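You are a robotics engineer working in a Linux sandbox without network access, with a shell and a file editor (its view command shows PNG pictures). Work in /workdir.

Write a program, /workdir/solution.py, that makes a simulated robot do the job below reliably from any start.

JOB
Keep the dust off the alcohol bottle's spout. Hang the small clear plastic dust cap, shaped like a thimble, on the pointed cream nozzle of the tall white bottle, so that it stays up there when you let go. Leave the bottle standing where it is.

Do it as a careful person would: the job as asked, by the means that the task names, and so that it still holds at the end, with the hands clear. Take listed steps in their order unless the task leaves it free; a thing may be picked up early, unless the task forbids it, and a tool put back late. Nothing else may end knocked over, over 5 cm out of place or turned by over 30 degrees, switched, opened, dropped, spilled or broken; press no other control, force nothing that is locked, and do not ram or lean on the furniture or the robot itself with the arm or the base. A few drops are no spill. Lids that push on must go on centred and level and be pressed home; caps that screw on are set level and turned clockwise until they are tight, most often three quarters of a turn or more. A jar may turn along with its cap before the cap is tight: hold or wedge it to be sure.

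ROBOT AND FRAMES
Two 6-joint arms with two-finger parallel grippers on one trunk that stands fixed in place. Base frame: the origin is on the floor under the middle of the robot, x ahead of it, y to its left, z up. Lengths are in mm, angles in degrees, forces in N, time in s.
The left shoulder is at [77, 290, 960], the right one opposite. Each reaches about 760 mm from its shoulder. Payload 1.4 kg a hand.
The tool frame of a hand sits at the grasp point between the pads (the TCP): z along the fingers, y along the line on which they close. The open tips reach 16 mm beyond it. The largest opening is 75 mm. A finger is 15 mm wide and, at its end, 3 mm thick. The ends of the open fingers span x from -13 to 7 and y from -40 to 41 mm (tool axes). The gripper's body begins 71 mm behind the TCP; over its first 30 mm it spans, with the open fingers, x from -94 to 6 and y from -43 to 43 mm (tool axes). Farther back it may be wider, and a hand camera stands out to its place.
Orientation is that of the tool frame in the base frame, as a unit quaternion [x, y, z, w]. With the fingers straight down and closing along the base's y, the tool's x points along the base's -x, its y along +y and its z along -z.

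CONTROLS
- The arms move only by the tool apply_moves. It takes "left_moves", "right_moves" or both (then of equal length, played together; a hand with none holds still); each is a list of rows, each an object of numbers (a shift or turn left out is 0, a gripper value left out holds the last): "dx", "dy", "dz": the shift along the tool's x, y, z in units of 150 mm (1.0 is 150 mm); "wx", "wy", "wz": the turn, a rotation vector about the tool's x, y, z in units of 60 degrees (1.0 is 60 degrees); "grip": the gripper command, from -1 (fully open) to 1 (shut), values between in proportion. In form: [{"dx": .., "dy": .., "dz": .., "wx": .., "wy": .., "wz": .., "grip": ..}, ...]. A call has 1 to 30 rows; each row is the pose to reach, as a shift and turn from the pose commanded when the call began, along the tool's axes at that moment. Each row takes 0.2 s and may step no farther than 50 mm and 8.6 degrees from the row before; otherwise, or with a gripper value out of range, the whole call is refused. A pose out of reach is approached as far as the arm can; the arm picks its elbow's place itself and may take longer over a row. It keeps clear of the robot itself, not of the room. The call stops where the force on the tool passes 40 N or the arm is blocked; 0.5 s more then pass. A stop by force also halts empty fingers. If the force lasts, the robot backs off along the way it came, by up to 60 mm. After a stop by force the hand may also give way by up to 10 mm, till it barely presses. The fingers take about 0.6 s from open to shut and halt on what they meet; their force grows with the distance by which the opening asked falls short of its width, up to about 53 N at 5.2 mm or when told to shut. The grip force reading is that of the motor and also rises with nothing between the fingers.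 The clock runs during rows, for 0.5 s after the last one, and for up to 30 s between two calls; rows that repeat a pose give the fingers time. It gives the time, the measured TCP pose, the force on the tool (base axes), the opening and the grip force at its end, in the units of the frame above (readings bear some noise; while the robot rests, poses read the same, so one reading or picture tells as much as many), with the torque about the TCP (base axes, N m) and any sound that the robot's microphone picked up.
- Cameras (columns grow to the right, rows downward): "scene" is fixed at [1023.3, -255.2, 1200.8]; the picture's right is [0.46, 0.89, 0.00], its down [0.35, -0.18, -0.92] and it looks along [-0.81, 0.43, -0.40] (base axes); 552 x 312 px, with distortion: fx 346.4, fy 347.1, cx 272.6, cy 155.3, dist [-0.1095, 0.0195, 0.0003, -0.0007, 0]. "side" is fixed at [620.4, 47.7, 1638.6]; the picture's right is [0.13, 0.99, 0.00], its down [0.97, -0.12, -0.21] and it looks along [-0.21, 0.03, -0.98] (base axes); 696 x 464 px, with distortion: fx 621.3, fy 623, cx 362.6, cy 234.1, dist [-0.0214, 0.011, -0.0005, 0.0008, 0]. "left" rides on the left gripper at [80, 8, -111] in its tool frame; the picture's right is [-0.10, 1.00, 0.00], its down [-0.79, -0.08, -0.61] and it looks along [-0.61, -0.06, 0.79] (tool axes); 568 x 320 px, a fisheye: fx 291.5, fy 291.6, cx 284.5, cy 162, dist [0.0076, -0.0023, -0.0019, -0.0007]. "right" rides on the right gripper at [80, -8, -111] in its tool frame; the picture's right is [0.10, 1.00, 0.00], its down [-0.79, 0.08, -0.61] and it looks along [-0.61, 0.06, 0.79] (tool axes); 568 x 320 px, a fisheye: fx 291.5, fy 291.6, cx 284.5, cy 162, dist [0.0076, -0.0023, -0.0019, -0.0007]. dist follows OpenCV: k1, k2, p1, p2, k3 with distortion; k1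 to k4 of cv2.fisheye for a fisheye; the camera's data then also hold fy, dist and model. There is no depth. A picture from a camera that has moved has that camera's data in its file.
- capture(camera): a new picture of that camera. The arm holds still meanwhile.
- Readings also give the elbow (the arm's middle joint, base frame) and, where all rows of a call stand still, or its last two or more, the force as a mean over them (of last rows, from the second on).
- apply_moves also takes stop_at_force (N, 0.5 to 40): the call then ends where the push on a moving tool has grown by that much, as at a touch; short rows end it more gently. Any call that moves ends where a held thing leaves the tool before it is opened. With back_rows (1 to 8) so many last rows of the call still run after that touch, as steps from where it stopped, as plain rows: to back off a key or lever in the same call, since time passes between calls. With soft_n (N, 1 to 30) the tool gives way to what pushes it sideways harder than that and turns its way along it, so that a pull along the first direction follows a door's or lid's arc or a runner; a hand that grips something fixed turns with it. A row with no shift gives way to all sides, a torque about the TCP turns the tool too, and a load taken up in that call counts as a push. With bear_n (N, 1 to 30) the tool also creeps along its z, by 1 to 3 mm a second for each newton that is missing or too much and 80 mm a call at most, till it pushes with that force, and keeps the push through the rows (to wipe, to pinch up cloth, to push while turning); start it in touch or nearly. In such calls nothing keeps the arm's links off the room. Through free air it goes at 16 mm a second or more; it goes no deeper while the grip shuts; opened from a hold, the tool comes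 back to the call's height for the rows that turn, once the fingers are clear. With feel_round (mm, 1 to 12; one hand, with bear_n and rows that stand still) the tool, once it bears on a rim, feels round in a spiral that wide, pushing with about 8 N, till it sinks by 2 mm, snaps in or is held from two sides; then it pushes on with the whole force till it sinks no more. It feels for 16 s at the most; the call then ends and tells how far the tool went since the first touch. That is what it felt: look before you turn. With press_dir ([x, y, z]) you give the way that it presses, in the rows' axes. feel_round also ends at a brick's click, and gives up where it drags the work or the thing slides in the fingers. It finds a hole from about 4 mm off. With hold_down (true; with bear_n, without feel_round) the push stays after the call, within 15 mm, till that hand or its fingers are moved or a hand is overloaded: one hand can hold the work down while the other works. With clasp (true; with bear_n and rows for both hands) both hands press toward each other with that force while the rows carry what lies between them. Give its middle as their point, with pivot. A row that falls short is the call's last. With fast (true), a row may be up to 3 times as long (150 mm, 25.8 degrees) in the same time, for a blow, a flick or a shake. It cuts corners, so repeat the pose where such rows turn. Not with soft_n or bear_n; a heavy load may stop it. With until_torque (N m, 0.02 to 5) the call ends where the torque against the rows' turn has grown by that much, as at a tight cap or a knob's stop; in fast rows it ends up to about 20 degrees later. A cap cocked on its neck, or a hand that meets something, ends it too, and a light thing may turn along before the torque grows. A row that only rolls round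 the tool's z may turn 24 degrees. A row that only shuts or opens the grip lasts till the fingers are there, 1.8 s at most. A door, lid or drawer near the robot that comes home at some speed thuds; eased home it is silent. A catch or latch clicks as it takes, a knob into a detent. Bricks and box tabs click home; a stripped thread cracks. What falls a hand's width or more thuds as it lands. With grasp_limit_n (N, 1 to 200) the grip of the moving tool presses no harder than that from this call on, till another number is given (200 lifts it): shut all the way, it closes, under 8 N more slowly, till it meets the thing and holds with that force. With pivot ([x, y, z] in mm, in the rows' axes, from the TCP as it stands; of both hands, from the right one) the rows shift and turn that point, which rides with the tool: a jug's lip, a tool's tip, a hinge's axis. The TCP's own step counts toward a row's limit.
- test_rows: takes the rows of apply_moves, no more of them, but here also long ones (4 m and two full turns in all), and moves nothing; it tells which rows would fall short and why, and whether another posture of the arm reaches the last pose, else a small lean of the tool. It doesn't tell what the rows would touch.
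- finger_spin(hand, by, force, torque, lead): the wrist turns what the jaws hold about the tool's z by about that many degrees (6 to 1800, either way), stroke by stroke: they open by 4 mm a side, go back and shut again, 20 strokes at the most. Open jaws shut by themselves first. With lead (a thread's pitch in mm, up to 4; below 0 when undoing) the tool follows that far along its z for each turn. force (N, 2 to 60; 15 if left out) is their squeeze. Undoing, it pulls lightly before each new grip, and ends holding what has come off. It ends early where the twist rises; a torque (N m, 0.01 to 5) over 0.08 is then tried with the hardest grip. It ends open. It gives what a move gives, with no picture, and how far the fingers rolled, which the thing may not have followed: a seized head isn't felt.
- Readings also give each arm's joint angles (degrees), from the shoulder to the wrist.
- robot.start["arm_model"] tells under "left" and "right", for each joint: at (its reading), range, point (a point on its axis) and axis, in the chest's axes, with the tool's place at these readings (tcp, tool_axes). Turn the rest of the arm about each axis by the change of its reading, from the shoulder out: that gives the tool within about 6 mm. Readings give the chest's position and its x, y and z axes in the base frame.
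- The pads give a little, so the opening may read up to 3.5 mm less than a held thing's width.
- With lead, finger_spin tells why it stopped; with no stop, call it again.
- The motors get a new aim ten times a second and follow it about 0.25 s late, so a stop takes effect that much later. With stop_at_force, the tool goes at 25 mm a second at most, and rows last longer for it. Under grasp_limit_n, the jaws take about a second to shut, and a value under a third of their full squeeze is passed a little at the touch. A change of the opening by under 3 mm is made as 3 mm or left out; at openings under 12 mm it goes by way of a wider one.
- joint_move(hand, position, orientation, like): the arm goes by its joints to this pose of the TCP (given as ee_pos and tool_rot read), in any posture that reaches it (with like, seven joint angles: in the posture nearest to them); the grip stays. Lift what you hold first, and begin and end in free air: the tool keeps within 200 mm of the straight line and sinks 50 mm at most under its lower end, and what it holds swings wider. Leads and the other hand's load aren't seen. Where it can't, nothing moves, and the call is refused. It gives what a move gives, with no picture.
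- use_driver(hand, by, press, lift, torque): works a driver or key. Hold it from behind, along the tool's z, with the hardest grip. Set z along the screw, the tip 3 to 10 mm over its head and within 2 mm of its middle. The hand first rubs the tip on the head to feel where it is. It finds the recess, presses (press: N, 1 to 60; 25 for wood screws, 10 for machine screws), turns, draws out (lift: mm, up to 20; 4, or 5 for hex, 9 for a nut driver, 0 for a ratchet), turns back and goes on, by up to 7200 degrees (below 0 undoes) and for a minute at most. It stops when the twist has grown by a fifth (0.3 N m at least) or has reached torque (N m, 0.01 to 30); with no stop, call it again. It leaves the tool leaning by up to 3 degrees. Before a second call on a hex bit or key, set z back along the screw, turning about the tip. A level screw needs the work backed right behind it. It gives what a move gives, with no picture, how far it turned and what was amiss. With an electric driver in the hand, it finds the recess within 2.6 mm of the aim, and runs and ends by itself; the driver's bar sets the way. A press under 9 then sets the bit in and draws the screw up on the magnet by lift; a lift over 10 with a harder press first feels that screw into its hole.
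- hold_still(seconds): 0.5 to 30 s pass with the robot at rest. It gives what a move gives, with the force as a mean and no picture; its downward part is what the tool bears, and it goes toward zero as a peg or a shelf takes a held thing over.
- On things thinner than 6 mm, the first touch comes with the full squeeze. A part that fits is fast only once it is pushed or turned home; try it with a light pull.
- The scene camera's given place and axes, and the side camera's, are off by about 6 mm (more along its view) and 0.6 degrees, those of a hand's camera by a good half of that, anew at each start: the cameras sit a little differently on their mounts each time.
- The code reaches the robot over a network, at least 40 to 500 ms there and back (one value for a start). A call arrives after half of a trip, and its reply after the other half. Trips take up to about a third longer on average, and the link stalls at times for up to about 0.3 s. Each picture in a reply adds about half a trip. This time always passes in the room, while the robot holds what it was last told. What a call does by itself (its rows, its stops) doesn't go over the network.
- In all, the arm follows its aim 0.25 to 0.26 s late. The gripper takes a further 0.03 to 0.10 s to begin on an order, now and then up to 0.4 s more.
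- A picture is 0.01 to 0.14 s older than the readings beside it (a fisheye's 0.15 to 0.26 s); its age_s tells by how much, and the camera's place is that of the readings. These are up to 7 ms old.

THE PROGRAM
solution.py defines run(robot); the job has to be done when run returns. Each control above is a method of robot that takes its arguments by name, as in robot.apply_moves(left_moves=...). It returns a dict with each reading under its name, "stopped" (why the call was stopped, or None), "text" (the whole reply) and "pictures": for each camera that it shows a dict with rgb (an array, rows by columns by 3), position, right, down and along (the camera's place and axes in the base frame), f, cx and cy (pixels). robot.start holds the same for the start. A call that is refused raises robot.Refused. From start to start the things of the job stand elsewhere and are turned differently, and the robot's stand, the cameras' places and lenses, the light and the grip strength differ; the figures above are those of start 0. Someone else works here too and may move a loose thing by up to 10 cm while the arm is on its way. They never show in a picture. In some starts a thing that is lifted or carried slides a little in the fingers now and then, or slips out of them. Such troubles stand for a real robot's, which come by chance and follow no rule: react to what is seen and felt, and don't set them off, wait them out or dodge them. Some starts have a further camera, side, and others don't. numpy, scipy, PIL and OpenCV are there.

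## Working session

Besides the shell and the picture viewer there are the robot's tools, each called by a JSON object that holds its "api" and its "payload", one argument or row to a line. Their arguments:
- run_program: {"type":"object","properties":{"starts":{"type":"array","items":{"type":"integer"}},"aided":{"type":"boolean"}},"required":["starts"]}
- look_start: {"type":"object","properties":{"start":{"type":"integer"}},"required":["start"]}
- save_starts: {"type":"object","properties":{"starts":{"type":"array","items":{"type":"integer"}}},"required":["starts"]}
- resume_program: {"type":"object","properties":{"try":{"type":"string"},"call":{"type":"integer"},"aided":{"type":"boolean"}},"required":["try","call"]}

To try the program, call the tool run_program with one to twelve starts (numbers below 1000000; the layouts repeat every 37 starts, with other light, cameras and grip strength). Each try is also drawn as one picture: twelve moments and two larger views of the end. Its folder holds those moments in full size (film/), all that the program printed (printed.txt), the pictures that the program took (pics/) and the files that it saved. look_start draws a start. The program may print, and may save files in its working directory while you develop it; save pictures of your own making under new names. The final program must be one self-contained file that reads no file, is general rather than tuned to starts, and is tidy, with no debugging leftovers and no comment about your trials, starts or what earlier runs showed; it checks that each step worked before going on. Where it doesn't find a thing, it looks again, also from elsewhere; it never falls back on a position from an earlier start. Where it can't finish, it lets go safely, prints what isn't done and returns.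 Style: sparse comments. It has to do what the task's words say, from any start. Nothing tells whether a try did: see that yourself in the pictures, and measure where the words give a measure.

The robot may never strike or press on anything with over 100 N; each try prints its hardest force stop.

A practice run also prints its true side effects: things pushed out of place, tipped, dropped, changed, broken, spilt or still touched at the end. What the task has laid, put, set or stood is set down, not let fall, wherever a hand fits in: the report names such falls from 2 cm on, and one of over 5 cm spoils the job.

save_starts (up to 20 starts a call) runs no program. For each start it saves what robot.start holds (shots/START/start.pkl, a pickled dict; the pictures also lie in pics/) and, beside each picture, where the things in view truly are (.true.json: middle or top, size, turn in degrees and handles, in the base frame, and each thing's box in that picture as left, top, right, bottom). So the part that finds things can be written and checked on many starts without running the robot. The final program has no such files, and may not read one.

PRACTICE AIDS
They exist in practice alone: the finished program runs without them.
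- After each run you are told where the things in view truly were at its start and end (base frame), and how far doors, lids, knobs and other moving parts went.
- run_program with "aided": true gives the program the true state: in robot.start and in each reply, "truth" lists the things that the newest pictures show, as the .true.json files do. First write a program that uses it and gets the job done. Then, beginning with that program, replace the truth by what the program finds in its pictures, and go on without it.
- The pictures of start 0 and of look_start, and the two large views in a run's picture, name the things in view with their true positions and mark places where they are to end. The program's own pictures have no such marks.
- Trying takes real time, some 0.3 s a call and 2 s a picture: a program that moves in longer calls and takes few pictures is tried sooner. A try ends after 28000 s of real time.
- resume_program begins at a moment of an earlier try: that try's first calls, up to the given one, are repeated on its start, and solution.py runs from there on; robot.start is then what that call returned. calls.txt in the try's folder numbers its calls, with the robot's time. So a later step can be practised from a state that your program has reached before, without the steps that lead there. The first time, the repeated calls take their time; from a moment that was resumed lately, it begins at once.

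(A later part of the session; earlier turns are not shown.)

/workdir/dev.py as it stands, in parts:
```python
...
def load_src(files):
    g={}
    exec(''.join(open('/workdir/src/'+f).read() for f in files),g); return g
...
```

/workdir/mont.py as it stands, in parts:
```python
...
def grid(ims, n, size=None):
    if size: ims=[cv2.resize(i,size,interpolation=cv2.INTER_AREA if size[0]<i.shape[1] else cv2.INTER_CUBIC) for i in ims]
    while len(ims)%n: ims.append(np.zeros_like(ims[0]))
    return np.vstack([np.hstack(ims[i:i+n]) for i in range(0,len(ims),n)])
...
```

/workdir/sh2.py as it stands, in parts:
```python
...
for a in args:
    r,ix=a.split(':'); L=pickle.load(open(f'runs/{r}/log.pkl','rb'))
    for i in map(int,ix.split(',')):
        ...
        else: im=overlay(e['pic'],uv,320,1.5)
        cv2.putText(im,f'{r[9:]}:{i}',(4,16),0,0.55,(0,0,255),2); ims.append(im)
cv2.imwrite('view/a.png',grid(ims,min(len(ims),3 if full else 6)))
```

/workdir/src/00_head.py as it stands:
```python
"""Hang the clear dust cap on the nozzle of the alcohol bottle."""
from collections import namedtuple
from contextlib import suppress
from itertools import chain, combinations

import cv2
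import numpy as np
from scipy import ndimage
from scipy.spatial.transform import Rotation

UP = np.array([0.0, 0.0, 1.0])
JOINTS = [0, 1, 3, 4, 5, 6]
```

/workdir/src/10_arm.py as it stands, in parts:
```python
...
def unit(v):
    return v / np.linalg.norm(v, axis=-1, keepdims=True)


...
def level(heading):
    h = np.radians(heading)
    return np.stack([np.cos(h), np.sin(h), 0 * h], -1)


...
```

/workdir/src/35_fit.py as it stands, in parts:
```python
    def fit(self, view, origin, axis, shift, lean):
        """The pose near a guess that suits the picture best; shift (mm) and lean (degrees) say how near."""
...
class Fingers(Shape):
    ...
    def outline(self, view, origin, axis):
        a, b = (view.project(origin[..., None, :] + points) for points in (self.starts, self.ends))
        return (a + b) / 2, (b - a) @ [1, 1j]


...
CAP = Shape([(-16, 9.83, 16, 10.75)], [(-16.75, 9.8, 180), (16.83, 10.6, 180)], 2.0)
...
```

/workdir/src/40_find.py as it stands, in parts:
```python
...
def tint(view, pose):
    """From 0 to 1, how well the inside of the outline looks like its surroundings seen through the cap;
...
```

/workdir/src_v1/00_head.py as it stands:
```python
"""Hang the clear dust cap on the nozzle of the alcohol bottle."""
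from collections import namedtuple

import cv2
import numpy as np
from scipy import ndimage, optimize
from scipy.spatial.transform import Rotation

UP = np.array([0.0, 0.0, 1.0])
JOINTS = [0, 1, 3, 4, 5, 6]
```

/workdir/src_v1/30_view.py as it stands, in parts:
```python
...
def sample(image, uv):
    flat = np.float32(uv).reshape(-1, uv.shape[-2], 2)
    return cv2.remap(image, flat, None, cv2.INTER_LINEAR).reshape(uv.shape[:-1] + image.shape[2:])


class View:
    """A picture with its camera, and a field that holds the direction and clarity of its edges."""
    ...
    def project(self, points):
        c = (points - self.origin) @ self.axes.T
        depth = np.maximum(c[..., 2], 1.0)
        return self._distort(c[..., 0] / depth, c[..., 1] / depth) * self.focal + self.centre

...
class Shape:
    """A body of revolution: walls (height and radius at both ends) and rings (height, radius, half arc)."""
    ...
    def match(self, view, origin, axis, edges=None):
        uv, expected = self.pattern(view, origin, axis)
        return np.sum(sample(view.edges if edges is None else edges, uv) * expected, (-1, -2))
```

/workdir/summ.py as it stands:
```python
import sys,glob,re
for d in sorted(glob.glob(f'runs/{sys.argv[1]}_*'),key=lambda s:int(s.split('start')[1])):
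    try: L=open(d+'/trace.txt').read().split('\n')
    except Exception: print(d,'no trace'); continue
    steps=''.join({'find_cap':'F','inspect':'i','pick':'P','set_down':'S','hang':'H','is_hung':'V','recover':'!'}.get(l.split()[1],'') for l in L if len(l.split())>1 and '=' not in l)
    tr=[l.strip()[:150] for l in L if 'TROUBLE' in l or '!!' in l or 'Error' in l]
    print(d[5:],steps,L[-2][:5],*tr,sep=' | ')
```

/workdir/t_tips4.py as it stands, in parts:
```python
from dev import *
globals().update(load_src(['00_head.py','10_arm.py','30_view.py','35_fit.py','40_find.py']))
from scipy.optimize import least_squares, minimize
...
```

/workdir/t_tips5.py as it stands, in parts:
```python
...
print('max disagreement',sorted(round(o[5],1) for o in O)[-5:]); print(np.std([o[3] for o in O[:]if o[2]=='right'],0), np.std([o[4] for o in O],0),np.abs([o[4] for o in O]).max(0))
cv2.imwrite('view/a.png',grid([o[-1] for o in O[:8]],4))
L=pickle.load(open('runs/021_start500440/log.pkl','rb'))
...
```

{"api": "run_program", "payload": {
  "starts": [320451,45452,170453],
  "aided": true
}}

```text
start 320451: the program ran to its end; ended at 144 s after 64 calls; force stops 0; side effects: none; picture: runs/024_start320451/film.png
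truly, at the start (base frame, mm): clear dust cap middle [537.0, -70.0, 761.0], turned -90.0 degrees; alcohol bottle cap middle [583.0, 97.0, 868.0], turned 59.0 degrees; stencil case middle [462.0, 200.0, 754.0], turned -90.0 degrees; plastic pry pick middle [495.0, 200.0, 753.0], turned -90.0 degrees; grey screwdriver middle [479.0, 293.0, 761.0], turned 125.0 degrees; flux syringe cap middle [479.0, 260.0, 762.0], turned 118.0 degrees; earpiece speaker middle [504.0, 248.0, 754.0], turned -89.0 degrees; alcohol bottle middle [583.0, 97.0, 806.0], turned 59.0 degrees; flux syringe middle [512.0, 278.0, 762.0], turned 118.0 degrees; phone battery middle [567.0, 220.0, 760.0], turned -91.0 degrees; used wick piece middle [501.0, 336.0, 753.0], turned -90.0 degrees; opened phone middle [579.0, 218.0, 757.0], turned -91.0 degrees; toothbrush middle [475.0, 367.0, 758.0], turned 129.0 degrees; scrap shield middle [643.0, -253.0, 755.0], turned -120.0 degrees; steel dipping dish middle [655.0, -60.0, 764.0], turned -90.0 degrees; scrap tin middle [655.0, -260.0, 768.0], turned -90.0 degrees
truly, at the end (base frame, mm): clear dust cap middle [583.0, 97.0, 879.0], turned -147.0 degrees; alcohol bottle cap middle [583.0, 97.0, 868.0], turned 59.0 degrees; toothbrush middle [475.0, 367.0, 758.0], turned 129.0 degrees; grey screwdriver middle [479.0, 293.0, 761.0], turned 125.0 degrees; flux syringe cap middle [479.0, 260.0, 762.0], turned 118.0 degrees; used wick piece middle [501.0, 336.0, 753.0], turned -90.0 degrees; soldering iron middle [421.0, 555.0, 764.0], turned 180.0 degrees; flux syringe middle [512.0, 278.0, 762.0], turned 118.0 degrees; stencil case middle [462.0, 200.0, 754.0], turned -90.0 degrees; phone main board middle [495.0, 512.0, 773.0], turned -64.0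 degrees; earpiece speaker middle [504.0, 248.0, 754.0], turned -89.0 degrees; zoom knob middle [472.0, 677.0, 997.0], turned to 0.0 degrees (shut 0.0, open 270.0); crumpled tissue middle [550.0, 390.0, 760.0]; board holder middle [510.0, 523.0, 769.0], turned -64.0 degrees; steel spatula middle [558.0, 357.0, 755.0], turned 128.0 degrees; plastic pry pick middle [495.0, 200.0, 753.0], turned -90.0 degrees
truly, parts that move: ring light thumbscrew turns from 0 (shut) to 360 (open) degrees: -0 at the start, -0 to -0 on the way, -0 at the end; zoom knob turns from 0 (shut) to 270 (open) degrees: 0 at the start, 0 to 0 on the way, 0 at the end; plate temperature dial turns from 0 (shut) to 270 (open) degrees: 0 at the start, 0 to 0 on the way, 0 at the end; preheating plate switch turns from 0 (shut) to 44 (open) degrees: -0 at the start, -0 to -0 on the way, -0 at the end; tweezers arm turns from 0 (shut) to 3 (open) degrees: -0 at the start, -0 to -0 on the way, -0 at the end
The cap hangs on the nozzle.

start 45452: the program ran to its end; ended at 362 s after 150 calls; force stops 0; side effects: none; picture: runs/024_start45452/film.png
truly, at the start (base frame, mm): clear dust cap middle [537.0, -20.0, 761.0], turned -90.0 degrees; alcohol bottle cap middle [476.0, 135.0, 868.0], turned -100.0 degrees; alcohol bottle middle [476.0, 135.0, 806.0], turned -100.0 degrees; stencil case middle [462.0, 250.0, 754.0], turned -90.0 degrees; grey screwdriver middle [479.0, 343.0, 761.0], turned 125.0 degrees; plastic pry pick middle [495.0, 250.0, 753.0], turned -90.0 degrees; flux syringe cap middle [479.0, 310.0, 762.0], turned 118.0 degrees; earpiece speaker middle [504.0, 298.0, 754.0], turned -89.0 degrees; flux syringe middle [512.0, 328.0, 762.0], turned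 118.0 degrees; phone battery middle [567.0, 270.0, 760.0], turned -91.0 degrees; used wick piece middle [501.0, 386.0, 753.0], turned -90.0 degrees; toothbrush middle [475.0, 417.0, 758.0], turned 129.0 degrees; opened phone middle [579.0, 268.0, 757.0], turned -91.0 degrees; flex cable middle [583.0, 339.0, 755.0], turned -90.0 degrees; charging board middle [577.0, 364.0, 754.0], turned -90.0 degrees; steel spatula middle [558.0, 407.0, 755.0], turned 128.0 degrees
truly, at the end (base frame, mm): clear dust cap middle [476.0, 135.0, 879.0], turned 130.0 degrees; alcohol bottle cap middle [476.0, 135.0, 868.0], turned -100.0 degrees; grey screwdriver middle [479.0, 343.0, 761.0], turned 125.0 degrees; flux syringe cap middle [479.0, 310.0, 762.0], turned 118.0 degrees; toothbrush middle [475.0, 417.0, 758.0], turned 129.0 degrees; stencil case middle [462.0, 250.0, 754.0], turned -90.0 degrees; used wick piece middle [501.0, 386.0, 753.0], turned -90.0 degrees; solder offcut middle [484.0, 454.0, 753.0], turned -90.0 degrees; flux syringe middle [512.0, 328.0, 762.0], turned 118.0 degrees; earpiece speaker middle [504.0, 298.0, 754.0], turned -89.0 degrees; plastic pry pick middle [495.0, 250.0, 753.0], turned -90.0 degrees; alcohol bottle middle [476.0, 135.0, 806.0], turned -100.0 degrees; soldering iron middle [421.0, 605.0, 764.0], turned 180.0 degrees; crumpled tissue middle [550.0, 440.0, 760.0]; steel spatula middle [558.0, 407.0, 755.0], turned 128.0 degrees; phone main board middle [495.0, 562.0, 773.0], turned -64.0 degrees
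truly, parts that move: plate temperature dial turns from 0 (shut) to 270 (open) degrees: 0 at the start, 0 to 0 on the way, 0 at the end; preheating plate switch turns from 0 (shut) to 44 (open) degrees: -0 at the start, -0 to -0 on the way, -0 at the end
The cap hangs on the nozzle.

start 170453: the program ran to its end; ended at 610 s after 286 calls; force stops 0; side effects: clear cap was dropped, not set down; picture: runs/024_start170453/film.png
truly, at the start (base frame, mm): clear dust cap middle [537.0, -70.0, 761.0], turned -90.0 degrees; alcohol bottle cap middle [583.0, 97.0, 868.0], turned 59.0 degrees; stencil case middle [462.0, 200.0, 754.0], turned -90.0 degrees; grey screwdriver middle [478.0, 293.0, 761.0], turned 125.0 degrees; flux syringe cap middle [479.0, 260.0, 762.0], turned 118.0 degrees; plastic pry pick middle [495.0, 200.0, 753.0], turned -90.0 degrees; earpiece speaker middle [504.0, 248.0, 754.0], turned -89.0 degrees; flux syringe middle [512.0, 278.0, 762.0], turned 118.0 degrees; alcohol bottle middle [583.0, 97.0, 806.0], turned 59.0 degrees; phone battery middle [567.0, 220.0, 760.0], turned -91.0 degrees; used wick piece middle [501.0, 336.0, 753.0], turned -90.0 degrees; toothbrush middle [475.0, 367.0, 758.0], turned 129.0 degrees; opened phone middle [579.0, 218.0, 757.0], turned -91.0 degrees; flex cable middle [583.0, 289.0, 755.0], turned -90.0 degrees; charging board middle [577.0, 314.0, 754.0], turned -90.0 degrees; steel spatula middle [558.0, 357.0, 755.0], turned 128.0 degrees
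truly, at the end (base frame, mm): clear dust cap middle [586.0, 98.0, 879.0], turned 34.0 degrees; alcohol bottle cap middle [585.0, 98.0, 868.0], turned 64.0 degrees; toothbrush middle [475.0, 367.0, 758.0], turned 129.0 degrees; grey screwdriver middle [478.0, 293.0, 761.0], turned 125.0 degrees; flux syringe cap middle [479.0, 260.0, 762.0], turned 118.0 degrees; used wick piece middle [501.0, 336.0, 753.0], turned -90.0 degrees; soldering iron middle [421.0, 555.0, 764.0], turned 180.0 degrees; flux syringe middle [512.0, 278.0, 762.0], turned 118.0 degrees; phone main board middle [495.0, 512.0, 773.0], turned -64.0 degrees; stencil case middle [462.0, 200.0, 754.0], turned -90.0 degrees; earpiece speaker middle [504.0, 248.0, 754.0], turned -89.0 degrees; zoom knob middle [472.0, 677.0, 997.0], turned to 0.0 degrees (shut 0.0, open 270.0); crumpled tissue middle [550.0, 390.0, 760.0]; board holder middle [510.0, 523.0, 769.0], turned -64.0 degrees; steel spatula middle [558.0, 357.0, 755.0], turned 128.0 degrees; plastic pry pick middle [495.0, 200.0, 753.0], turned -90.0 degrees
truly, parts that move: ring light thumbscrew turns from 0 (shut) to 360 (open) degrees: -0 at the start, -0 to -0 on the way, -0 at the end; zoom knob turns from 0 (shut) to 270 (open) degrees: 0 at the start, 0 to 0 on the way, 0 at the end; plate temperature dial turns from 0 (shut) to 270 (open) degrees: 0 at the start, 0 to 0 on the way, 0 at the end; preheating plate switch turns from 0 (shut) to 44 (open) degrees: -0 at the start, -0 to -0 on the way, -0 at the end; tweezers arm turns from 0 (shut) to 3 (open) degrees: -0 at the start, -0 to -0 on the way, -0 at the end; holder jaw slides from -3 (shut) to 8 (open) mm: -0.1 at the start, -0.1 to -0.1 on the way, -0.1 at the end
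Setback: the cap did not go onto the nozzle.
Setback: the cap is out of reach.
The cap hangs on the nozzle.
```

```bash
cd /workdir; python summ.py 024 | cut -c1-500; grep -v "caps_in\|bottle_in\|scene\]\|side\]\|track\|grip " runs/024_start170453/trace.txt | awk '/STOOD/{f=1} f' | cut -c1-150 | sed 's/bot .*//; s/   */ /g' | head -110
```

```text
024_start45452 | FiPSPSPSPPSPSPHV |   356
024_start170453 | FiPSPSPSPH!HVFiPP!FiPSPPSPSPHV |   604 | 210    TROUBLE the cap did not go onto the nozzle | 326    TROUBLE the cap is out of reach
024_start320451 | FiPSPHV |   137
 161 STOOD
 161 pick 
 169 [30 right] [444.2, -115.4, 832.9] 48.3 T cap ([489.0, -110.0, 767.0], 0, -77.0) 
 169 cap_near = Pose([ 493.6 -108. 769.6] [0.08, -0.02, -1.0] 1.56)
 177 [31 right] [471.9, -117.8, 800.3] 48.3 T cap ([489.0, -110.0, 767.0], 0, -77.0) 
 180 [32 right] [487.8, -108.3, 776.3] 48.3 T cap ([489.0, -110.0, 767.0], 0, -77.0) 
 184 [33 right] [483.8, -106.3, 777.3] 48.3 T cap ([489.0, -110.0, 767.0], 0, -77.0) 
 189 [34 right] [451.3, -121.4, 830.4] 21.3 T cap ([455.0, -123.0, 819.0], 0, -77.0) 
 189 see_held = Pose([ 458.8 -119.3 820.8] [0.09, 0.0, -1.0] 0.74)
 189 hang 
 194 [36 right] [496.4, 75.2, 960.1] 21.3 T cap ([501.0, 73.0, 944.0], 2, -64.0) 
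 194 face_nozzle = view Pose([584.4 100.5 872.1] [-0.01, 0.05, 1.0] 0.86)
 194 see_held = Pose([502.8 79.2 950.3] [0.05, 0.04, -1.0] 0.83)
 200 [37 right] [563.3, 84.5, 941.1] 21.3 T cap ([567.0, 84.0, 924.0], 3, -64.0) 
 200 see_held = Pose([569.2 88.7 931. ] [0.04, 0.03, -1.0] 0.84)
 200 see_nozzle = Pose([583. 96.8 871.9] [-0.01, 0.06, 1.0] 0.81) tint -0.041 flank -0.009
 204 [38 right] [575.9, 93.7, 933.0] 21.3 T cap ([581.0, 91.0, 916.0], 3, -64.0) 
 204 see_held = Pose([582.4 97.2 922.7] [0.04, 0.03, -1.0] 0.83)
 204 see_nozzle = Pose([582. 98.1 871.4] [-0.02, 0.04, 1.0] 0.79) tint -0.025 flank -0.008
 207 [39 right] [581.4, 97.8, 922.2] 21.3 T cap ([587.0, 95.0, 906.0], 2, -64.0) 
 207 see_held = Pose([588.1 101.7 912.5] [0.07, 0.05, -1.0] 0.84)
 207 see_nozzle = Pose([586.8 102.6 871.7] [0.03, 0.08, 1.0] 0.84) tint -0.014 flank 0.102
 210 [40 right] [588.3, 102.3, 921.3] 21.3 T cap ([594.0, 100.0, 906.0], 4, -64.0) 
 210 see_held = Pose([595.4 106.6 912.3] [0.11, 0.09, -0.99] 0.77)
 210 see_nozzle = Pose([592.5 106.5 871.7] [0.09, 0.12, 0.99] 0.79) tint -0.025 flank 0.107
 210 TROUBLE the cap did not go onto the nozzle
 210 recover 
 213 [41 right] [573.1, 89.5, 980.0] 21.3 T cap ([578.0, 89.0, 964.0], 2, -64.0) 
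 213 see_held = Pose([579.2 93.7 969.6] [0.05, 0.04, -1.0] 0.76)
 213 hang 
 216 [43 right] [507.0, 72.3, 949.9] 21.3 T cap ([511.0, 70.0, 933.0], 2, -65.0) 
 216 face_nozzle = view Pose([582.8 99.8 873.3] [-0.01, 0.06, 1.0] 0.82)
 216 see_held = Pose([513.2 76.5 939.7] [0.05, 0.04, -1.0] 0.88)
 222 [44 right] [558.6, 84.3, 942.3] 21.3 T cap ([563.0, 82.0, 926.0], 2, -65.0) 
 222 see_held = Pose([565.6 87.9 932.5] [0.07, 0.05, -1.0] 0.82)
 222 see_nozzle = Pose([582.8 96.9 872. ] [0.0, 0.07, 1.0] 0.78) tint -0.027 flank -0.006
 226 [45 right] [570.2, 89.5, 932.4] 21.3 T cap ([575.0, 87.0, 916.0], 2, -65.0) 
 226 see_held = Pose([576.7 93.5 922.8] [0.06, 0.05, -1.0] 0.83)
 226 see_nozzle = Pose([583. 98.7 870.8] [-0.01, 0.05, 1.0] 0.81) tint -0.044 flank -0.004
 228 [46 right] [570.6, 90.5, 919.7] 21.3 T cap ([576.0, 88.0, 904.0], 2, -65.0) 
 228 see_held = Pose([577.5 94.3 910.6] [0.07, 0.05, -1.0] 0.80)
 228 see_nozzle = Pose([583.7 100.2 869.8] [-0.0, 0.06, 1.0] 0.83) tint -0.048 flank 0.081
 231 [47 right] [571.3, 89.9, 904.1] 21.3 T cap ([576.0, 88.0, 889.0], 2, -65.0) 
 231 see_held = Pose([577.9 94. 894.6] [0.07, 0.06, -1.0] 0.74)
 231 see_nozzle = Pose([584.1 100.7 870. ] [-0.0, 0.06, 1.0] 0.78) tint 0.128 flank -0.042
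 233 [48 right] [571.4, 90.6, 896.2] 21.3 T cap ([576.0, 88.0, 881.0], 2, -65.0) 
 233 see_held = Pose([578.3 94.4 886.8] [0.07, 0.06, -1.0] 0.69)
 233 see_nozzle = Pose([586.2 103.2 869.3] [0.0, 0.07, 1.0] 0.73) tint 0.121 flank -0.033
 233 let_go at [571.4 90.6 896.2] aim [570.5 88.4 882.3]
 238 is_hung 
 239 [51 right] [507.4, 73.2, 946.0] 48.3 T cap ([555.0, 69.0, 764.0], 88, -46.0) 
 239 face_nozzle = view Pose([584.9 101.3 872.1] [-0.01, 0.06, 1.0] 0.76)
 239 see_nozzle = Pose([584.9 101.3 872.1] [-0.01, 0.06, 1.0] 0.76) tint -0.045 flank -0.002
 239 is_hung = False
 239 find_cap 
 256 [54 right] [307.3, -127.8, 1000.5] 48.3 T cap ([555.0, 69.0, 764.0], 88, -46.0) 
 265 [55 left] [341.8, 198.3, 999.1] 48.0 T cap ([555.0, 69.0, 764.0], 88, -46.0) 
 272 [56 right] [360.6, -274.1, 1002.3] 48.3 T cap ([555.0, 69.0, 764.0], 88, -46.0) 
 280 [57 left] [271.9, 88.0, 999.5] 48.0 T cap ([555.0, 69.0, 764.0], 88, -46.0) 
 280 inspect 
 286 [58 left] [495.3, 46.8, 885.9] 48.0 T cap ([555.0, 69.0, 764.0], 88, -46.0) 
 286 cap_near = Pose([562.4 67. 755.2] [0.71, 0.71, -0.05] 1.20)
 286 inspect = True
 286 pick 
 294 [63 left] [529.3, 33.7, 824.8] 48.0 T cap ([555.0, 69.0, 764.0], 88, -46.0) 
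 294 cap_near = Pose([556.7 68.5 760.5] [-0.73, -0.69, 0.01] 1.20)
 294 pick 
 309 [66 right] [307.8, -127.1, 1003.0] 48.3 T cap ([555.0, 69.0, 764.0], 88, -46.0) 
 316 [67 left] [341.2, 197.6, 999.2] 48.0 T cap ([555.0, 69.0, 764.0], 88, -46.0) 
 320 [68 right] [360.2, -274.9, 1003.1] 48.3 T cap ([555.0, 69.0, 764.0], 88, -46.0) 
 326 [69 left] [273.4, 88.7, 1000.1] 48.0 T cap ([555.0, 69.0, 764.0], 88, -46.0) 
 326 TROUBLE the cap is out of reach
 326 recover 
 328 find_cap 
 340 [72 right] [306.9, -128.1, 1001.5] 48.3 T cap ([555.0, 69.0, 764.0], 88, -46.0) 
 348 [73 left] [341.8, 198.7, 998.5] 48.0 T cap ([555.0, 69.0, 764.0], 88, -46.0) 
 356 [74 right] [360.0, -275.5, 1002.4] 48.3 T cap ([555.0, 69.0, 764.0], 88, -46.0) 
 364 [75 left] [272.3, 88.4, 1000.1] 48.0 T cap ([555.0, 69.0, 764.0], 88, -46.0) 
 364 inspect 
 370 [76 left] [496.2, 46.8, 881.2] 48.0 T cap ([555.0, 69.0, 764.0], 88, -46.0) 
 370 cap_near = Pose([563.9 66.9 754.7] [0.7, 0.71, -0.05] 1.18)
 370 inspect = True
 370 pick 
 377 [81 left] [530.8, 32.8, 825.8] 48.0 T cap ([555.0, 69.0, 764.0], 88, -46.0) 
 377 cap_near = Pose([565.3 78.3 753.5] [0.77, 0.63, 0.08] 1.08)
 389 [82 left] [544.5, 60.4, 782.5] 48.0 T cap ([555.0, 69.0, 764.0], 88, -46.0) 
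 399 [83 left] [563.7, 71.4, 770.6] 48.0 T cap ([555.0, 69.0, 764.0], 88, -46.0) 
 403 [84 left] [562.2, 75.5, 770.7] 48.0 T cap ([555.0, 69.0, 764.0], 88, -46.0) 
 408 [85 left] [529.8, 56.6, 808.9] 20.2 T cap ([524.0, 51.0, 802.0], 87, -47.0) 
 408 see_held = Pose([537.6 63.2 799.9] [0.75, 0.62, -0.22] 0.00)
 408 set_down Plan(0.46 left [519.3 -43.3 778.9] h-150 t-38)
 435 let_go at [519.6 -45.3 767.8] aim [519.3 -43.3 750.9]
 441 pick 
 449 [89 left] [492.5, -19.4, 835.3] 48.3 T cap ([492.0, -50.0, 761.0], 88, 145.0) 
 449 cap_near = Pose([489.5 -44.6 764.5] [-0.68, -0.73, 0.02] 1.72)
 449 pick 
 458 [92 left] [459.2, -13.6, 815.5] 48.3 T cap ([492.0, -50.0, 761.0], 88, 145.0) 
 458 cap_near = Pose([485.9 -47.1 764.7] [-0.67, -0.74, 0.02] 1.83)
 466 [93 left] [469.7, -32.7, 794.0] 48.3 T cap ([492.0, -50.0, 761.0], 88, 145.0) 
 470 [94 left] [482.6, -42.5, 771.0] 48.3 T cap ([492.0, -50.0, 761.0], 88, 145.0) 
 475 [95 left] [456.7, -19.4, 819.4] 33.8 T cap ([464.0, -26.0, 809.0], 89, 147.0) 
 475 see_held = Pose([462.3 -24.7 810.6] [-0.67, -0.75, 0.01] 0.73)
 475 set_down Plan(0.90 left [473. -70.8 769.9] h8 t42)
 488 let_go at [476.8 -74.9 769.5] aim [473. -70.8 749.9]
 493 pick 
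 502 [100 left] [481.1, -29.3, 830.2] 47.9 T cap ([491.0, -74.0, 760.0], 88, -162.0) 
 502 cap_near = Pose([492.3 -70.2 764.5] [0.13, -0.99, 0.07] 1.51)
 510 [101 left] [488.7, -43.9, 794.3] 47.9 T cap ([491.0, -74.0, 760.0], 88, -162.0) 
 514 [102 left] [491.8, -61.1, 772.2] 47.9 T cap ([491.0, -74.0, 760.0], 88, -162.0) 
 519 [103 left] [487.6, -23.1, 820.1] 20.4 T cap ([488.0, -37.0, 808.0], 89, 4.0) 
```

```bash
cd /workdir; grep -v "caps_in\|bottle_in\|scene\]\|side\]\|track\|grip " runs/024_start45452/trace.txt | awk '/STOOD/{f=1} f' | cut -c1-150 | sed 's/bot .*//; s/   */ /g' | head -12; cat > sh3.py <<'E'
# crops without overlay: sh3.py run:idx,idx ...
from dev import *
globals().update(load_src(['00_head.py','10_arm.py','30_view.py','35_fit.py','40_find.py']))
from mont import grid
ims=[]
for a in sys.argv[1:]:
    r,ix=a.split(':'); L=pickle.load(open(f'runs/{r}/log.pkl','rb'))
    for i in map(int,ix.split(',')):
        e=L[i]; v=View(e['pic']); f=[fs[0] for n,fs in e['fits'] if 'nozzle' not in n and fs][0]
        uv=CAP.outline(v,f[0],f[1])[0]; c=(uv.min(0)+uv.max(0))/2; h=np.ptp(uv,axis=0).max()*0.75; k=160/h
        im=cv2.warpAffine(np.ascontiguousarray(e['pic']['rgb'][:,:,::-1]),np.array([[k,0,160-k*c[0]],[0,k,160-k*c[1]]]),(320,320),flags=cv2.INTER_CUBIC)
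        if e['pic']['down'][2]>0: im=im[::-1,::-1].copy()
        cv2.putText(im,f'{r[9:]}:{i}',(4,16),0,0.55,(0,0,255),2); ims.append(im)
cv2.imwrite('view/a.png',grid(ims,min(len(ims),6)))
E
grep -n "right\]\|left\]" runs/024_start320451/trace.txt | cut -c1-110 | sed -n '8,14p'
```

```text
 172 STOOD
 172 pick 
 181 [30 right] [448.1, -73.1, 834.5] 48.3 T cap ([485.0, -64.0, 767.0], 0, -67.0) 
 181 cap_near = Pose([480.1 -66.9 767.4] [-0.03, -0.01, 1.0] 1.62)
 181 pick 
 189 [33 right] [443.1, -85.9, 825.5] 48.3 T cap ([485.0, -64.0, 767.0], 0, -67.0) 
 189 cap_near = Pose([481. -68.8 767. ] [-0.02, -0.0, 1.0] 1.60)
 198 [34 right] [463.5, -79.4, 799.1] 48.3 T cap ([485.0, -64.0, 767.0], 0, -67.0) 
 202 [35 right] [475.5, -69.8, 774.2] 48.3 T cap ([485.0, -64.0, 767.0], 0, -67.0) 
 206 [36 right] [479.5, -67.6, 774.0] 48.3 T cap ([485.0, -64.0, 767.0], 0, -67.0) 
 212 [37 right] [447.7, -85.6, 825.6] 21.3 T cap ([454.0, -82.0, 819.0], 1, -67.0) 
 212 see_held = Pose([454.6 -83. 816.6] [-0.0, -0.02, 1.0] 0.76)
44:   80    [17 left] [469.1, -54.3, 836.7] 48.0
47:   96      [18 left] [483.4, -72.9, 801.8] 48.0
49:  101      [19 left] [496.9, -82.6, 779.6] 48.0
54:  107  [20 left] [470.8, -60.1, 829.4] 20.4 T cap ([479.0, -65.0, 817.0], 180, -167.0) bot [583.0, 97.0, 86
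60:  112      [23 left] [513.3, 150.4, 953.2] 20.4 T cap ([522.0, 146.0, 942.0], 178, -147.0) bot [583.0, 97.0
63:  120    [24 left] [553.4, 107.5, 934.9] 20.4 T cap ([562.0, 103.0, 924.0], 178, -147.0) bot [583.0, 97.0, 
66:  124    [25 left] [575.4, 99.2, 926.9] 20.2 T cap ([584.0, 96.0, 913.0], 175, -147.0) bot [583.0, 97.0, 86
```

```bash
cd /workdir; python sh3.py 024_start170453:30,31,33,34,36,48 024_start45452:30,34,36,37 024_start320451:17,18,19,20,23,24 022_start404:22,24
```

```text
(no output)
```

View /workdir/view/a.png

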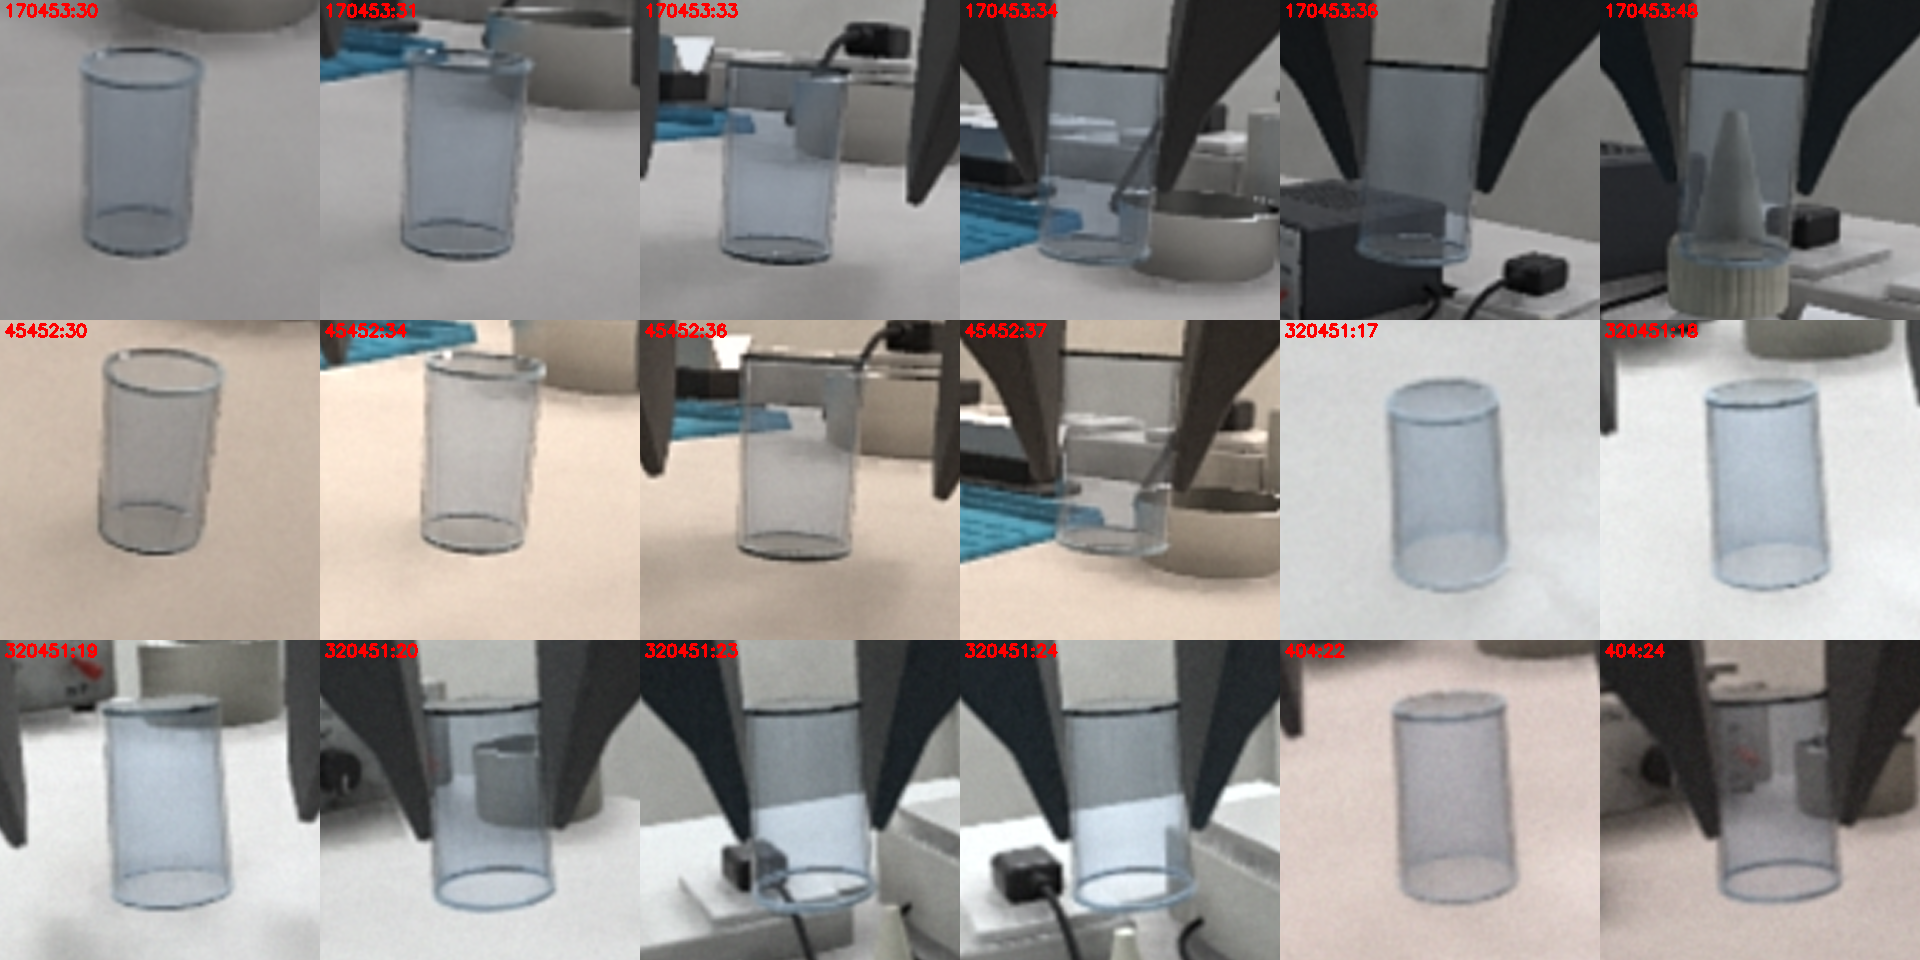

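```bash
cd /workdir; export OMP_NUM_THREADS=1; cat > t_dir.py <<'E'
from dev import *
globals().update(load_src(['00_head.py','10_arm.py','30_view.py','35_fit.py','40_find.py']))
np.set_printoptions(precision=2,suppress=True,linewidth=200)
def true_axis(c):
    t,y=np.radians(c['tilt']),c['yaw']
    return np.cos(t)*UP+np.sin(t)*level(y+90)
seqs=[]
for d in sorted(sum([glob.glob(f'runs/0{k}_*') for k in (17,18,19,21,22,23,24)],[])):
    L=pickle.load(open(d+'/log.pkl','rb')); cur=[]; last=None
    for i,e in enumerate(L):
        F=dict(e['fits'])
        if e['cap']: last=e['cap']
        if 'track' in F: cur.append((i,e['pic'],F['track'][0],last))
        elif cur:
            seqs.append((d[5:],cur,e['pose'].get(e['cam']+'_width') if 'see_held' in F else None)); cur=[]
pickle.dump(seqs,open('dirset.pkl','wb')); print(len(seqs))
for n,cur,w in seqs:
    r=[]
    for i,pic,f,c in cur:
        v=View(pic); P=[CAP.fit(v,f[0],s*f[1],[1.5,1.5,8],4) for s in (1,-1)]
        r.append((P[0].score-P[1].score,tint(v,P[0])[1]-tint(v,P[1])[1]))
    r=np.array(r); ray=unit(f[0]-np.array(pic['position']))
    print(n,cur[0][0],'tilt',c['tilt'],'ax.z %.1f view %.1f'%(f[1][2],f[1]@ray),w,r[:,0],r[:,1].mean().round(2))
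E
python t_dir.py | sed 's/_start/ /' | sort -k7,7n -k9,9n | cut -c1-100
```

```text
024 170453 17 tilt 180 ax.z -1.0 view 0.1 None [0.08 0.12] 0.01
018 411 45 tilt 180 ax.z -1.0 view 0.2 20.2 [0.09 0.08] 0.2
018 412 23 tilt 180 ax.z -1.0 view 0.2 20.2 [0.13 0.1 ] 0.07
018 413 23 tilt 180 ax.z -1.0 view 0.2 19.8 [0.11 0.12] 0.08
018 414 47 tilt 174 ax.z -1.0 view 0.2 20.6 [0.11 0.12] 0.16
018 415 23 tilt 180 ax.z -1.0 view 0.2 21.0 [0.06 0.1  0.11] 0.14
019 420 14 tilt 172 ax.z -1.0 view 0.2 20.1 [0.07 0.1 ] 0.07
019 421 42 tilt 180 ax.z -1.0 view 0.2 20.8 [0.1  0.08] 0.02
019 422 25 tilt 180 ax.z -1.0 view 0.2 20.3 [0.11 0.15 0.12] 0.06
019 423 14 tilt 174 ax.z -1.0 view 0.2 20.4 [0.07 0.12] 0.14
019 424 14 tilt 180 ax.z -1.0 view 0.2 20.8 [0.09 0.06] 0.23
019 425 18 tilt 180 ax.z -1.0 view 0.2 20.4 [0.1  0.14] 0.03
021 250444 17 tilt 180 ax.z -1.0 view 0.2 20.3 [0.08 0.1  0.11] 0.14
021 500440 17 tilt 180 ax.z -1.0 view 0.2 None [0.14 0.11] 0.05
021 500440 27 tilt 180 ax.z -1.0 view 0.2 None [0.1  0.08] 0.0
021 500440 34 tilt 180 ax.z -1.0 view 0.2 None [0.06 0.14] 0.04
021 500440 41 tilt 180 ax.z -1.0 view 0.2 None [0.05 0.13] 0.02
021 500440 48 tilt 180 ax.z -1.0 view 0.2 19.1 [0.09 0.07 0.09] -0.01
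021 612441 17 tilt 174 ax.z -1.0 view 0.2 20.5 [0.09 0.1 ] 0.11
021 733442 17 tilt 180 ax.z -1.0 view 0.2 20.8 [0.08 0.11 0.12] 0.17
021 904443 17 tilt 180 ax.z -1.0 view 0.2 19.5 [0.08 0.12] 0.13
022 404 22 tilt 180 ax.z -1.0 view 0.2 20.3 [0.1  0.12] 0.25
022 414 16 tilt 180 ax.z -1.0 view 0.2 20.7 [0.09 0.03] 0.1
022 500440 16 tilt 180 ax.z -1.0 view 0.2 20.5 [0.11 0.11 0.09] 0.04
023 810450 40 tilt 180 ax.z -1.0 view 0.2 20.4 [0.11 0.09] 0.15
024 170453 108 tilt 180 ax.z -1.0 view 0.2 20.2 [0.02 0.13] 0.1
024 170453 31 tilt 0 ax.z -1.0 view 0.2 21.3 [0.01 0.04 0.01] 0.04
024 320451 18 tilt 177 ax.z -1.0 view 0.2 20.4 [0.12 0.13] 0.03
024 45452 17 tilt 180 ax.z -1.0 view 0.2 None [0.07 0.05] 0.01
024 45452 51 tilt 180 ax.z -1.0 view 0.2 20.5 [0.14 0.09] 0.03
018 410 47 tilt 173 ax.z -1.0 view 0.3 20.5 [0.07 0.08] 0.08
021 99445 18 tilt 173 ax.z -1.0 view 0.3 20.5 [0.04 0.1 ] 0.09
022 733442 17 tilt 180 ax.z -1.0 view 0.3 20.5 [0.09 0.14 0.11] 0.14
021 904443 10 tilt 89 ax.z -0.2 view 1.0 19.9 [0.12 0.05] 0.3
024 170453 82 tilt 88 ax.z -0.2 view 1.0 20.2 [-0.1   0.16 -0.02] 0.0
024 45452 24 tilt 88 ax.z -0.1 view 1.0 21.3 [-0.11 -0.09] -0.75
018 411 19 tilt 89 ax.z -0.0 view -1.0 21.3 [-0.08 -0.02] 0.17
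018 411 31 tilt 89 ax.z 0.0 view 0.0 33.9 [0.07 0.  ] -0.0
85
023 810450 15 tilt 88 ax.z -0.0 view 0.1 34.2 [-0.07 -0.05] -0.0
024 170453 93 tilt 88 ax.z 0.0 view 0.1 33.8 [-0.08 -0.01] 0.01
018 412 16 tilt 89 ax.z 0.0 view 0.9 19.8 [0.14 0.22] 1.07
018 413 16 tilt 89 ax.z 0.0 view 0.9 20.7 [0.11 0.07] -0.0
024 170453 24 tilt 88 ax.z -0.0 view 0.9 21.1 [-0.12 -0.07] -0.79
018 410 40 tilt 89 ax.z 0.0 view 1.0 20.9 [ 0.05 -0.  ] -0.37
018 411 7 tilt 89 ax.z 0.0 view 1.0 None [ 0.12 -0.03] 0.12
018 413 7 tilt 89 ax.z 0.0 view 1.0 None [ 0.13 -0.07] 0.31
018 414 7 tilt 89 ax.z 0.0 view 1.0 None [ 0.15 -0.01] 0.29
018 415 7 tilt 89 ax.z 0.0 view 1.0 None [ 0.07 -0.07] 0.96
019 422 8 tilt 89 ax.z -0.0 view 1.0 20.1 [0.1 0. ] 0.36
019 423 7 tilt 89 ax.z 0.0 view 1.0 20.4 [ 0.11 -0.03] 0.32
019 425 7 tilt 89 ax.z 0.0 view 1.0 20.4 [ 0.12  0.02 -0.01] 0.54
021 250444 10 tilt 89 ax.z 0.0 view 1.0 20.3 [ 0.12 -0.04] 0.57
021 500440 10 tilt 89 ax.z -0.0 view 1.0 19.8 [ 0.13 -0.02] 0.35
021 733442 10 tilt 89 ax.z 0.0 view 1.0 19.8 [ 0.13 -0.07] 0.86
022 404 12 tilt 89 ax.z -0.0 view 1.0 20.3 [ 0.13 -0.05] 0.3
022 414 9 tilt 89 ax.z 0.0 view 1.0 20.2 [ 0.13 -0.08] 0.51
022 500440 9 tilt 89 ax.z -0.0 view 1.0 20.2 [0.13 0.02] 0.53
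022 733442 10 tilt 89 ax.z 0.0 view 1.0 20.5 [ 0.14 -0.01] 0.9
023 45452 10 tilt 89 ax.z 0.0 view 1.0 None [0.16 0.  ] 0.29
023 810450 33 tilt 89 ax.z 0.0 view 1.0 20.4 [0.22 0.2 ] 1.28
023 810450 9 tilt 89 ax.z 0.0 view 1.0 None [ 0.15 -0.02] 0.06
024 45452 10 tilt 89 ax.z 0.0 view 1.0 20.5 [0.09 0.  ] 0.42
019 421 17 tilt 88 ax.z 0.1 view 0.0 34.2 [0.07 0.03] -0.0
023 810450 25 tilt 88 ax.z 0.1 view -0.0 33.8 [0.03 0.03 0.06] 0.02
019 421 27 tilt 88 ax.z 0.1 view 0.8 20.6 [0.07 0.06] 0.73
018 415 16 tilt 88 ax.z 0.1 view 0.9 20.8 [0.1  0.09] 0.64
019 422 18 tilt 88 ax.z 0.1 view 0.9 19.9 [0.12 0.16] 0.5
024 45452 43 tilt 88 ax.z 0.1 view 0.9 20.1 [0.15 0.26] 0.95
017 110 7 tilt 89 ax.z 0.1 view 1.0 20.4 [ 0.12 -0.  ] 0.3
017 403 7 tilt 89 ax.z 0.1 view 1.0 20.4 [ 0.07 -0.  ] 0.38
018 410 7 tilt 89 ax.z 0.1 view 1.0 None [0.12 0.02] 0.23
018 411 38 tilt 88 ax.z 0.1 view 1.0 20.2 [0.24 0.06] 0.61
018 412 7 tilt 89 ax.z 0.1 view 1.0 None [ 0.15 -0.03] 0.05
018 414 40 tilt 89 ax.z 0.1 view 1.0 20.8 [0.08 0.03] -0.49
019 420 7 tilt 89 ax.z 0.1 view 1.0 20.1 [ 0.15 -0.01] 0.27
019 421 34 tilt 88 ax.z 0.1 view 1.0 20.6 [0.19 0.14 0.08] 0.54
019 421 7 tilt 89 ax.z 0.1 view 1.0 20.6 [ 0.14 -0.07] 0.48
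019 424 7 tilt 89 ax.z 0.1 view 1.0 20.2 [0.12 0.01] 0.44
021 612441 10 tilt 89 ax.z 0.1 view 1.0 20.2 [ 0.12 -0.02] 0.51
021 99445 11 tilt 89 ax.z 0.1 view 1.0 20.2 [ 0.09 -0.02] 0.47
023 320451 10 tilt 89 ax.z 0.1 view 1.0 None [ 0.12  0.02 -0.01] 0.0
024 170453 10 tilt 89 ax.z 0.1 view 1.0 20.2 [0.15 0.02] 0.6
024 170453 101 tilt 88 ax.z 0.1 view 1.0 20.4 [0.07 0.26] 0.9
024 320451 10 tilt 89 ax.z 0.1 view 1.0 20.4 [ 0.16 -0.  ] 0.18
024 45452 34 tilt 0 ax.z 1.0 view -0.2 21.3 [ 0.04 -0.01 -0.  ] -0.02
```

```bash
cd /workdir; export OMP_NUM_THREADS=1; cat > t_dir2.py <<'E'
from dev import *
globals().update(load_src(['00_head.py','10_arm.py','30_view.py','35_fit.py','40_find.py']))
np.set_printoptions(precision=2,suppress=True,linewidth=200)
from mont import grid
seqs=pickle.load(open('dirset.pkl','rb'))
TUBE=Shape([(-16,10.3,16,10.3)],[(-16.8,10.2,180),(16.8,10.2,180)],2.0)
acc={0:[],1:[]}; R={0:[],1:[]}
for n,cur,w in seqs:
    c=cur[0][3]
    if abs(cur[0][2][1][2])<0.7: continue
    up=int(c['tilt']<90)
    for k,(i,pic,f,c) in enumerate(cur):
        v=View(pic); ax=f[1]*np.sign(-f[1][2]); P=TUBE.fit(v,f[0],ax,[1.5,1.5,8],2)
        ray=unit(P.origin-v.origin); x=unit(np.cross(P.axis,ray))
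        gy,gx=np.mgrid[-22:22:.125,-15:15:.125]
        im=sample(v.colour,v.project(P.origin+gx[...,None]*x+gy[...,None]*P.axis))/v.white
        if k>0: acc[up].append(im)
        # walls only
        T=np.arange(-1.2,1.21,0.1); best=[]
        for t in T:
            best.append(max(Shape([(-14,r-t,14,r+t)],[],1.0).match(v,P.origin+np.arange(-.6,.61,.2)[:,None]*x,P.axis).max() for r in np.arange(9.6,11.1,0.15)))
        best=np.array(best); R[up].append((T[best.argmax()],best[T>0.25].max()-best[T<-0.25].max()))
for up in(0,1): print(up,np.array(R[up]).T)
u8=lambda a:np.clip(a*200,0,255).astype(np.uint8)[:,:,::-1]
cv2.imwrite('view/a.png',cv2.resize(grid([u8(np.mean(acc[0],0)),u8(np.mean(acc[1],0))]+[u8(a) for a in acc[0][:2]+acc[1][::2]],6),None,fx=1.3,fy=1.3))
E
python t_dir2.py
```

```text
0 [[ 0.3   0.3   0.4   0.5   0.4   0.2   0.4   0.5   0.4   0.4   0.4   0.5   0.5   0.3   0.6   0.5   0.4   0.4   0.5   0.5   0.4   0.7   0.4   0.4   0.4   0.5   0.4   0.5   0.2   0.3   0.5   0.5
   0.3   0.5   0.6   0.7   0.7   0.9   0.1   0.2   0.4   0.4   0.4   0.5   0.6   0.4   0.5   0.3   0.6   0.4   0.6   0.5   0.1   0.3   0.5   0.5   0.4   0.6   0.5   0.4   0.3   0.4   0.8  -0.2
   0.5   0.4   0.5   0.4   0.4   0.4   0.3 ]
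 [ 0.12  0.1   0.12  0.09  0.12  0.07  0.11  0.11  0.1   0.12  0.09  0.1   0.11  0.09  0.16  0.13  0.08  0.1   0.11  0.15  0.1   0.14  0.11  0.07  0.1   0.17  0.1   0.15  0.09  0.1   0.16  0.15
   0.07  0.16  0.05  0.15  0.13  0.11  0.03  0.04  0.11  0.09  0.11  0.13  0.14  0.13  0.13  0.08  0.14  0.12  0.14  0.12  0.04  0.11  0.16  0.16  0.11  0.15  0.15  0.12  0.08  0.13  0.18  0.
   0.11  0.12  0.14  0.11  0.04  0.11  0.09]]
1 [[-0.2   0.1   0.    0.    0.2   0.2 ]
 [-0.04  0.05  0.   -0.02  0.04  0.02]]
```

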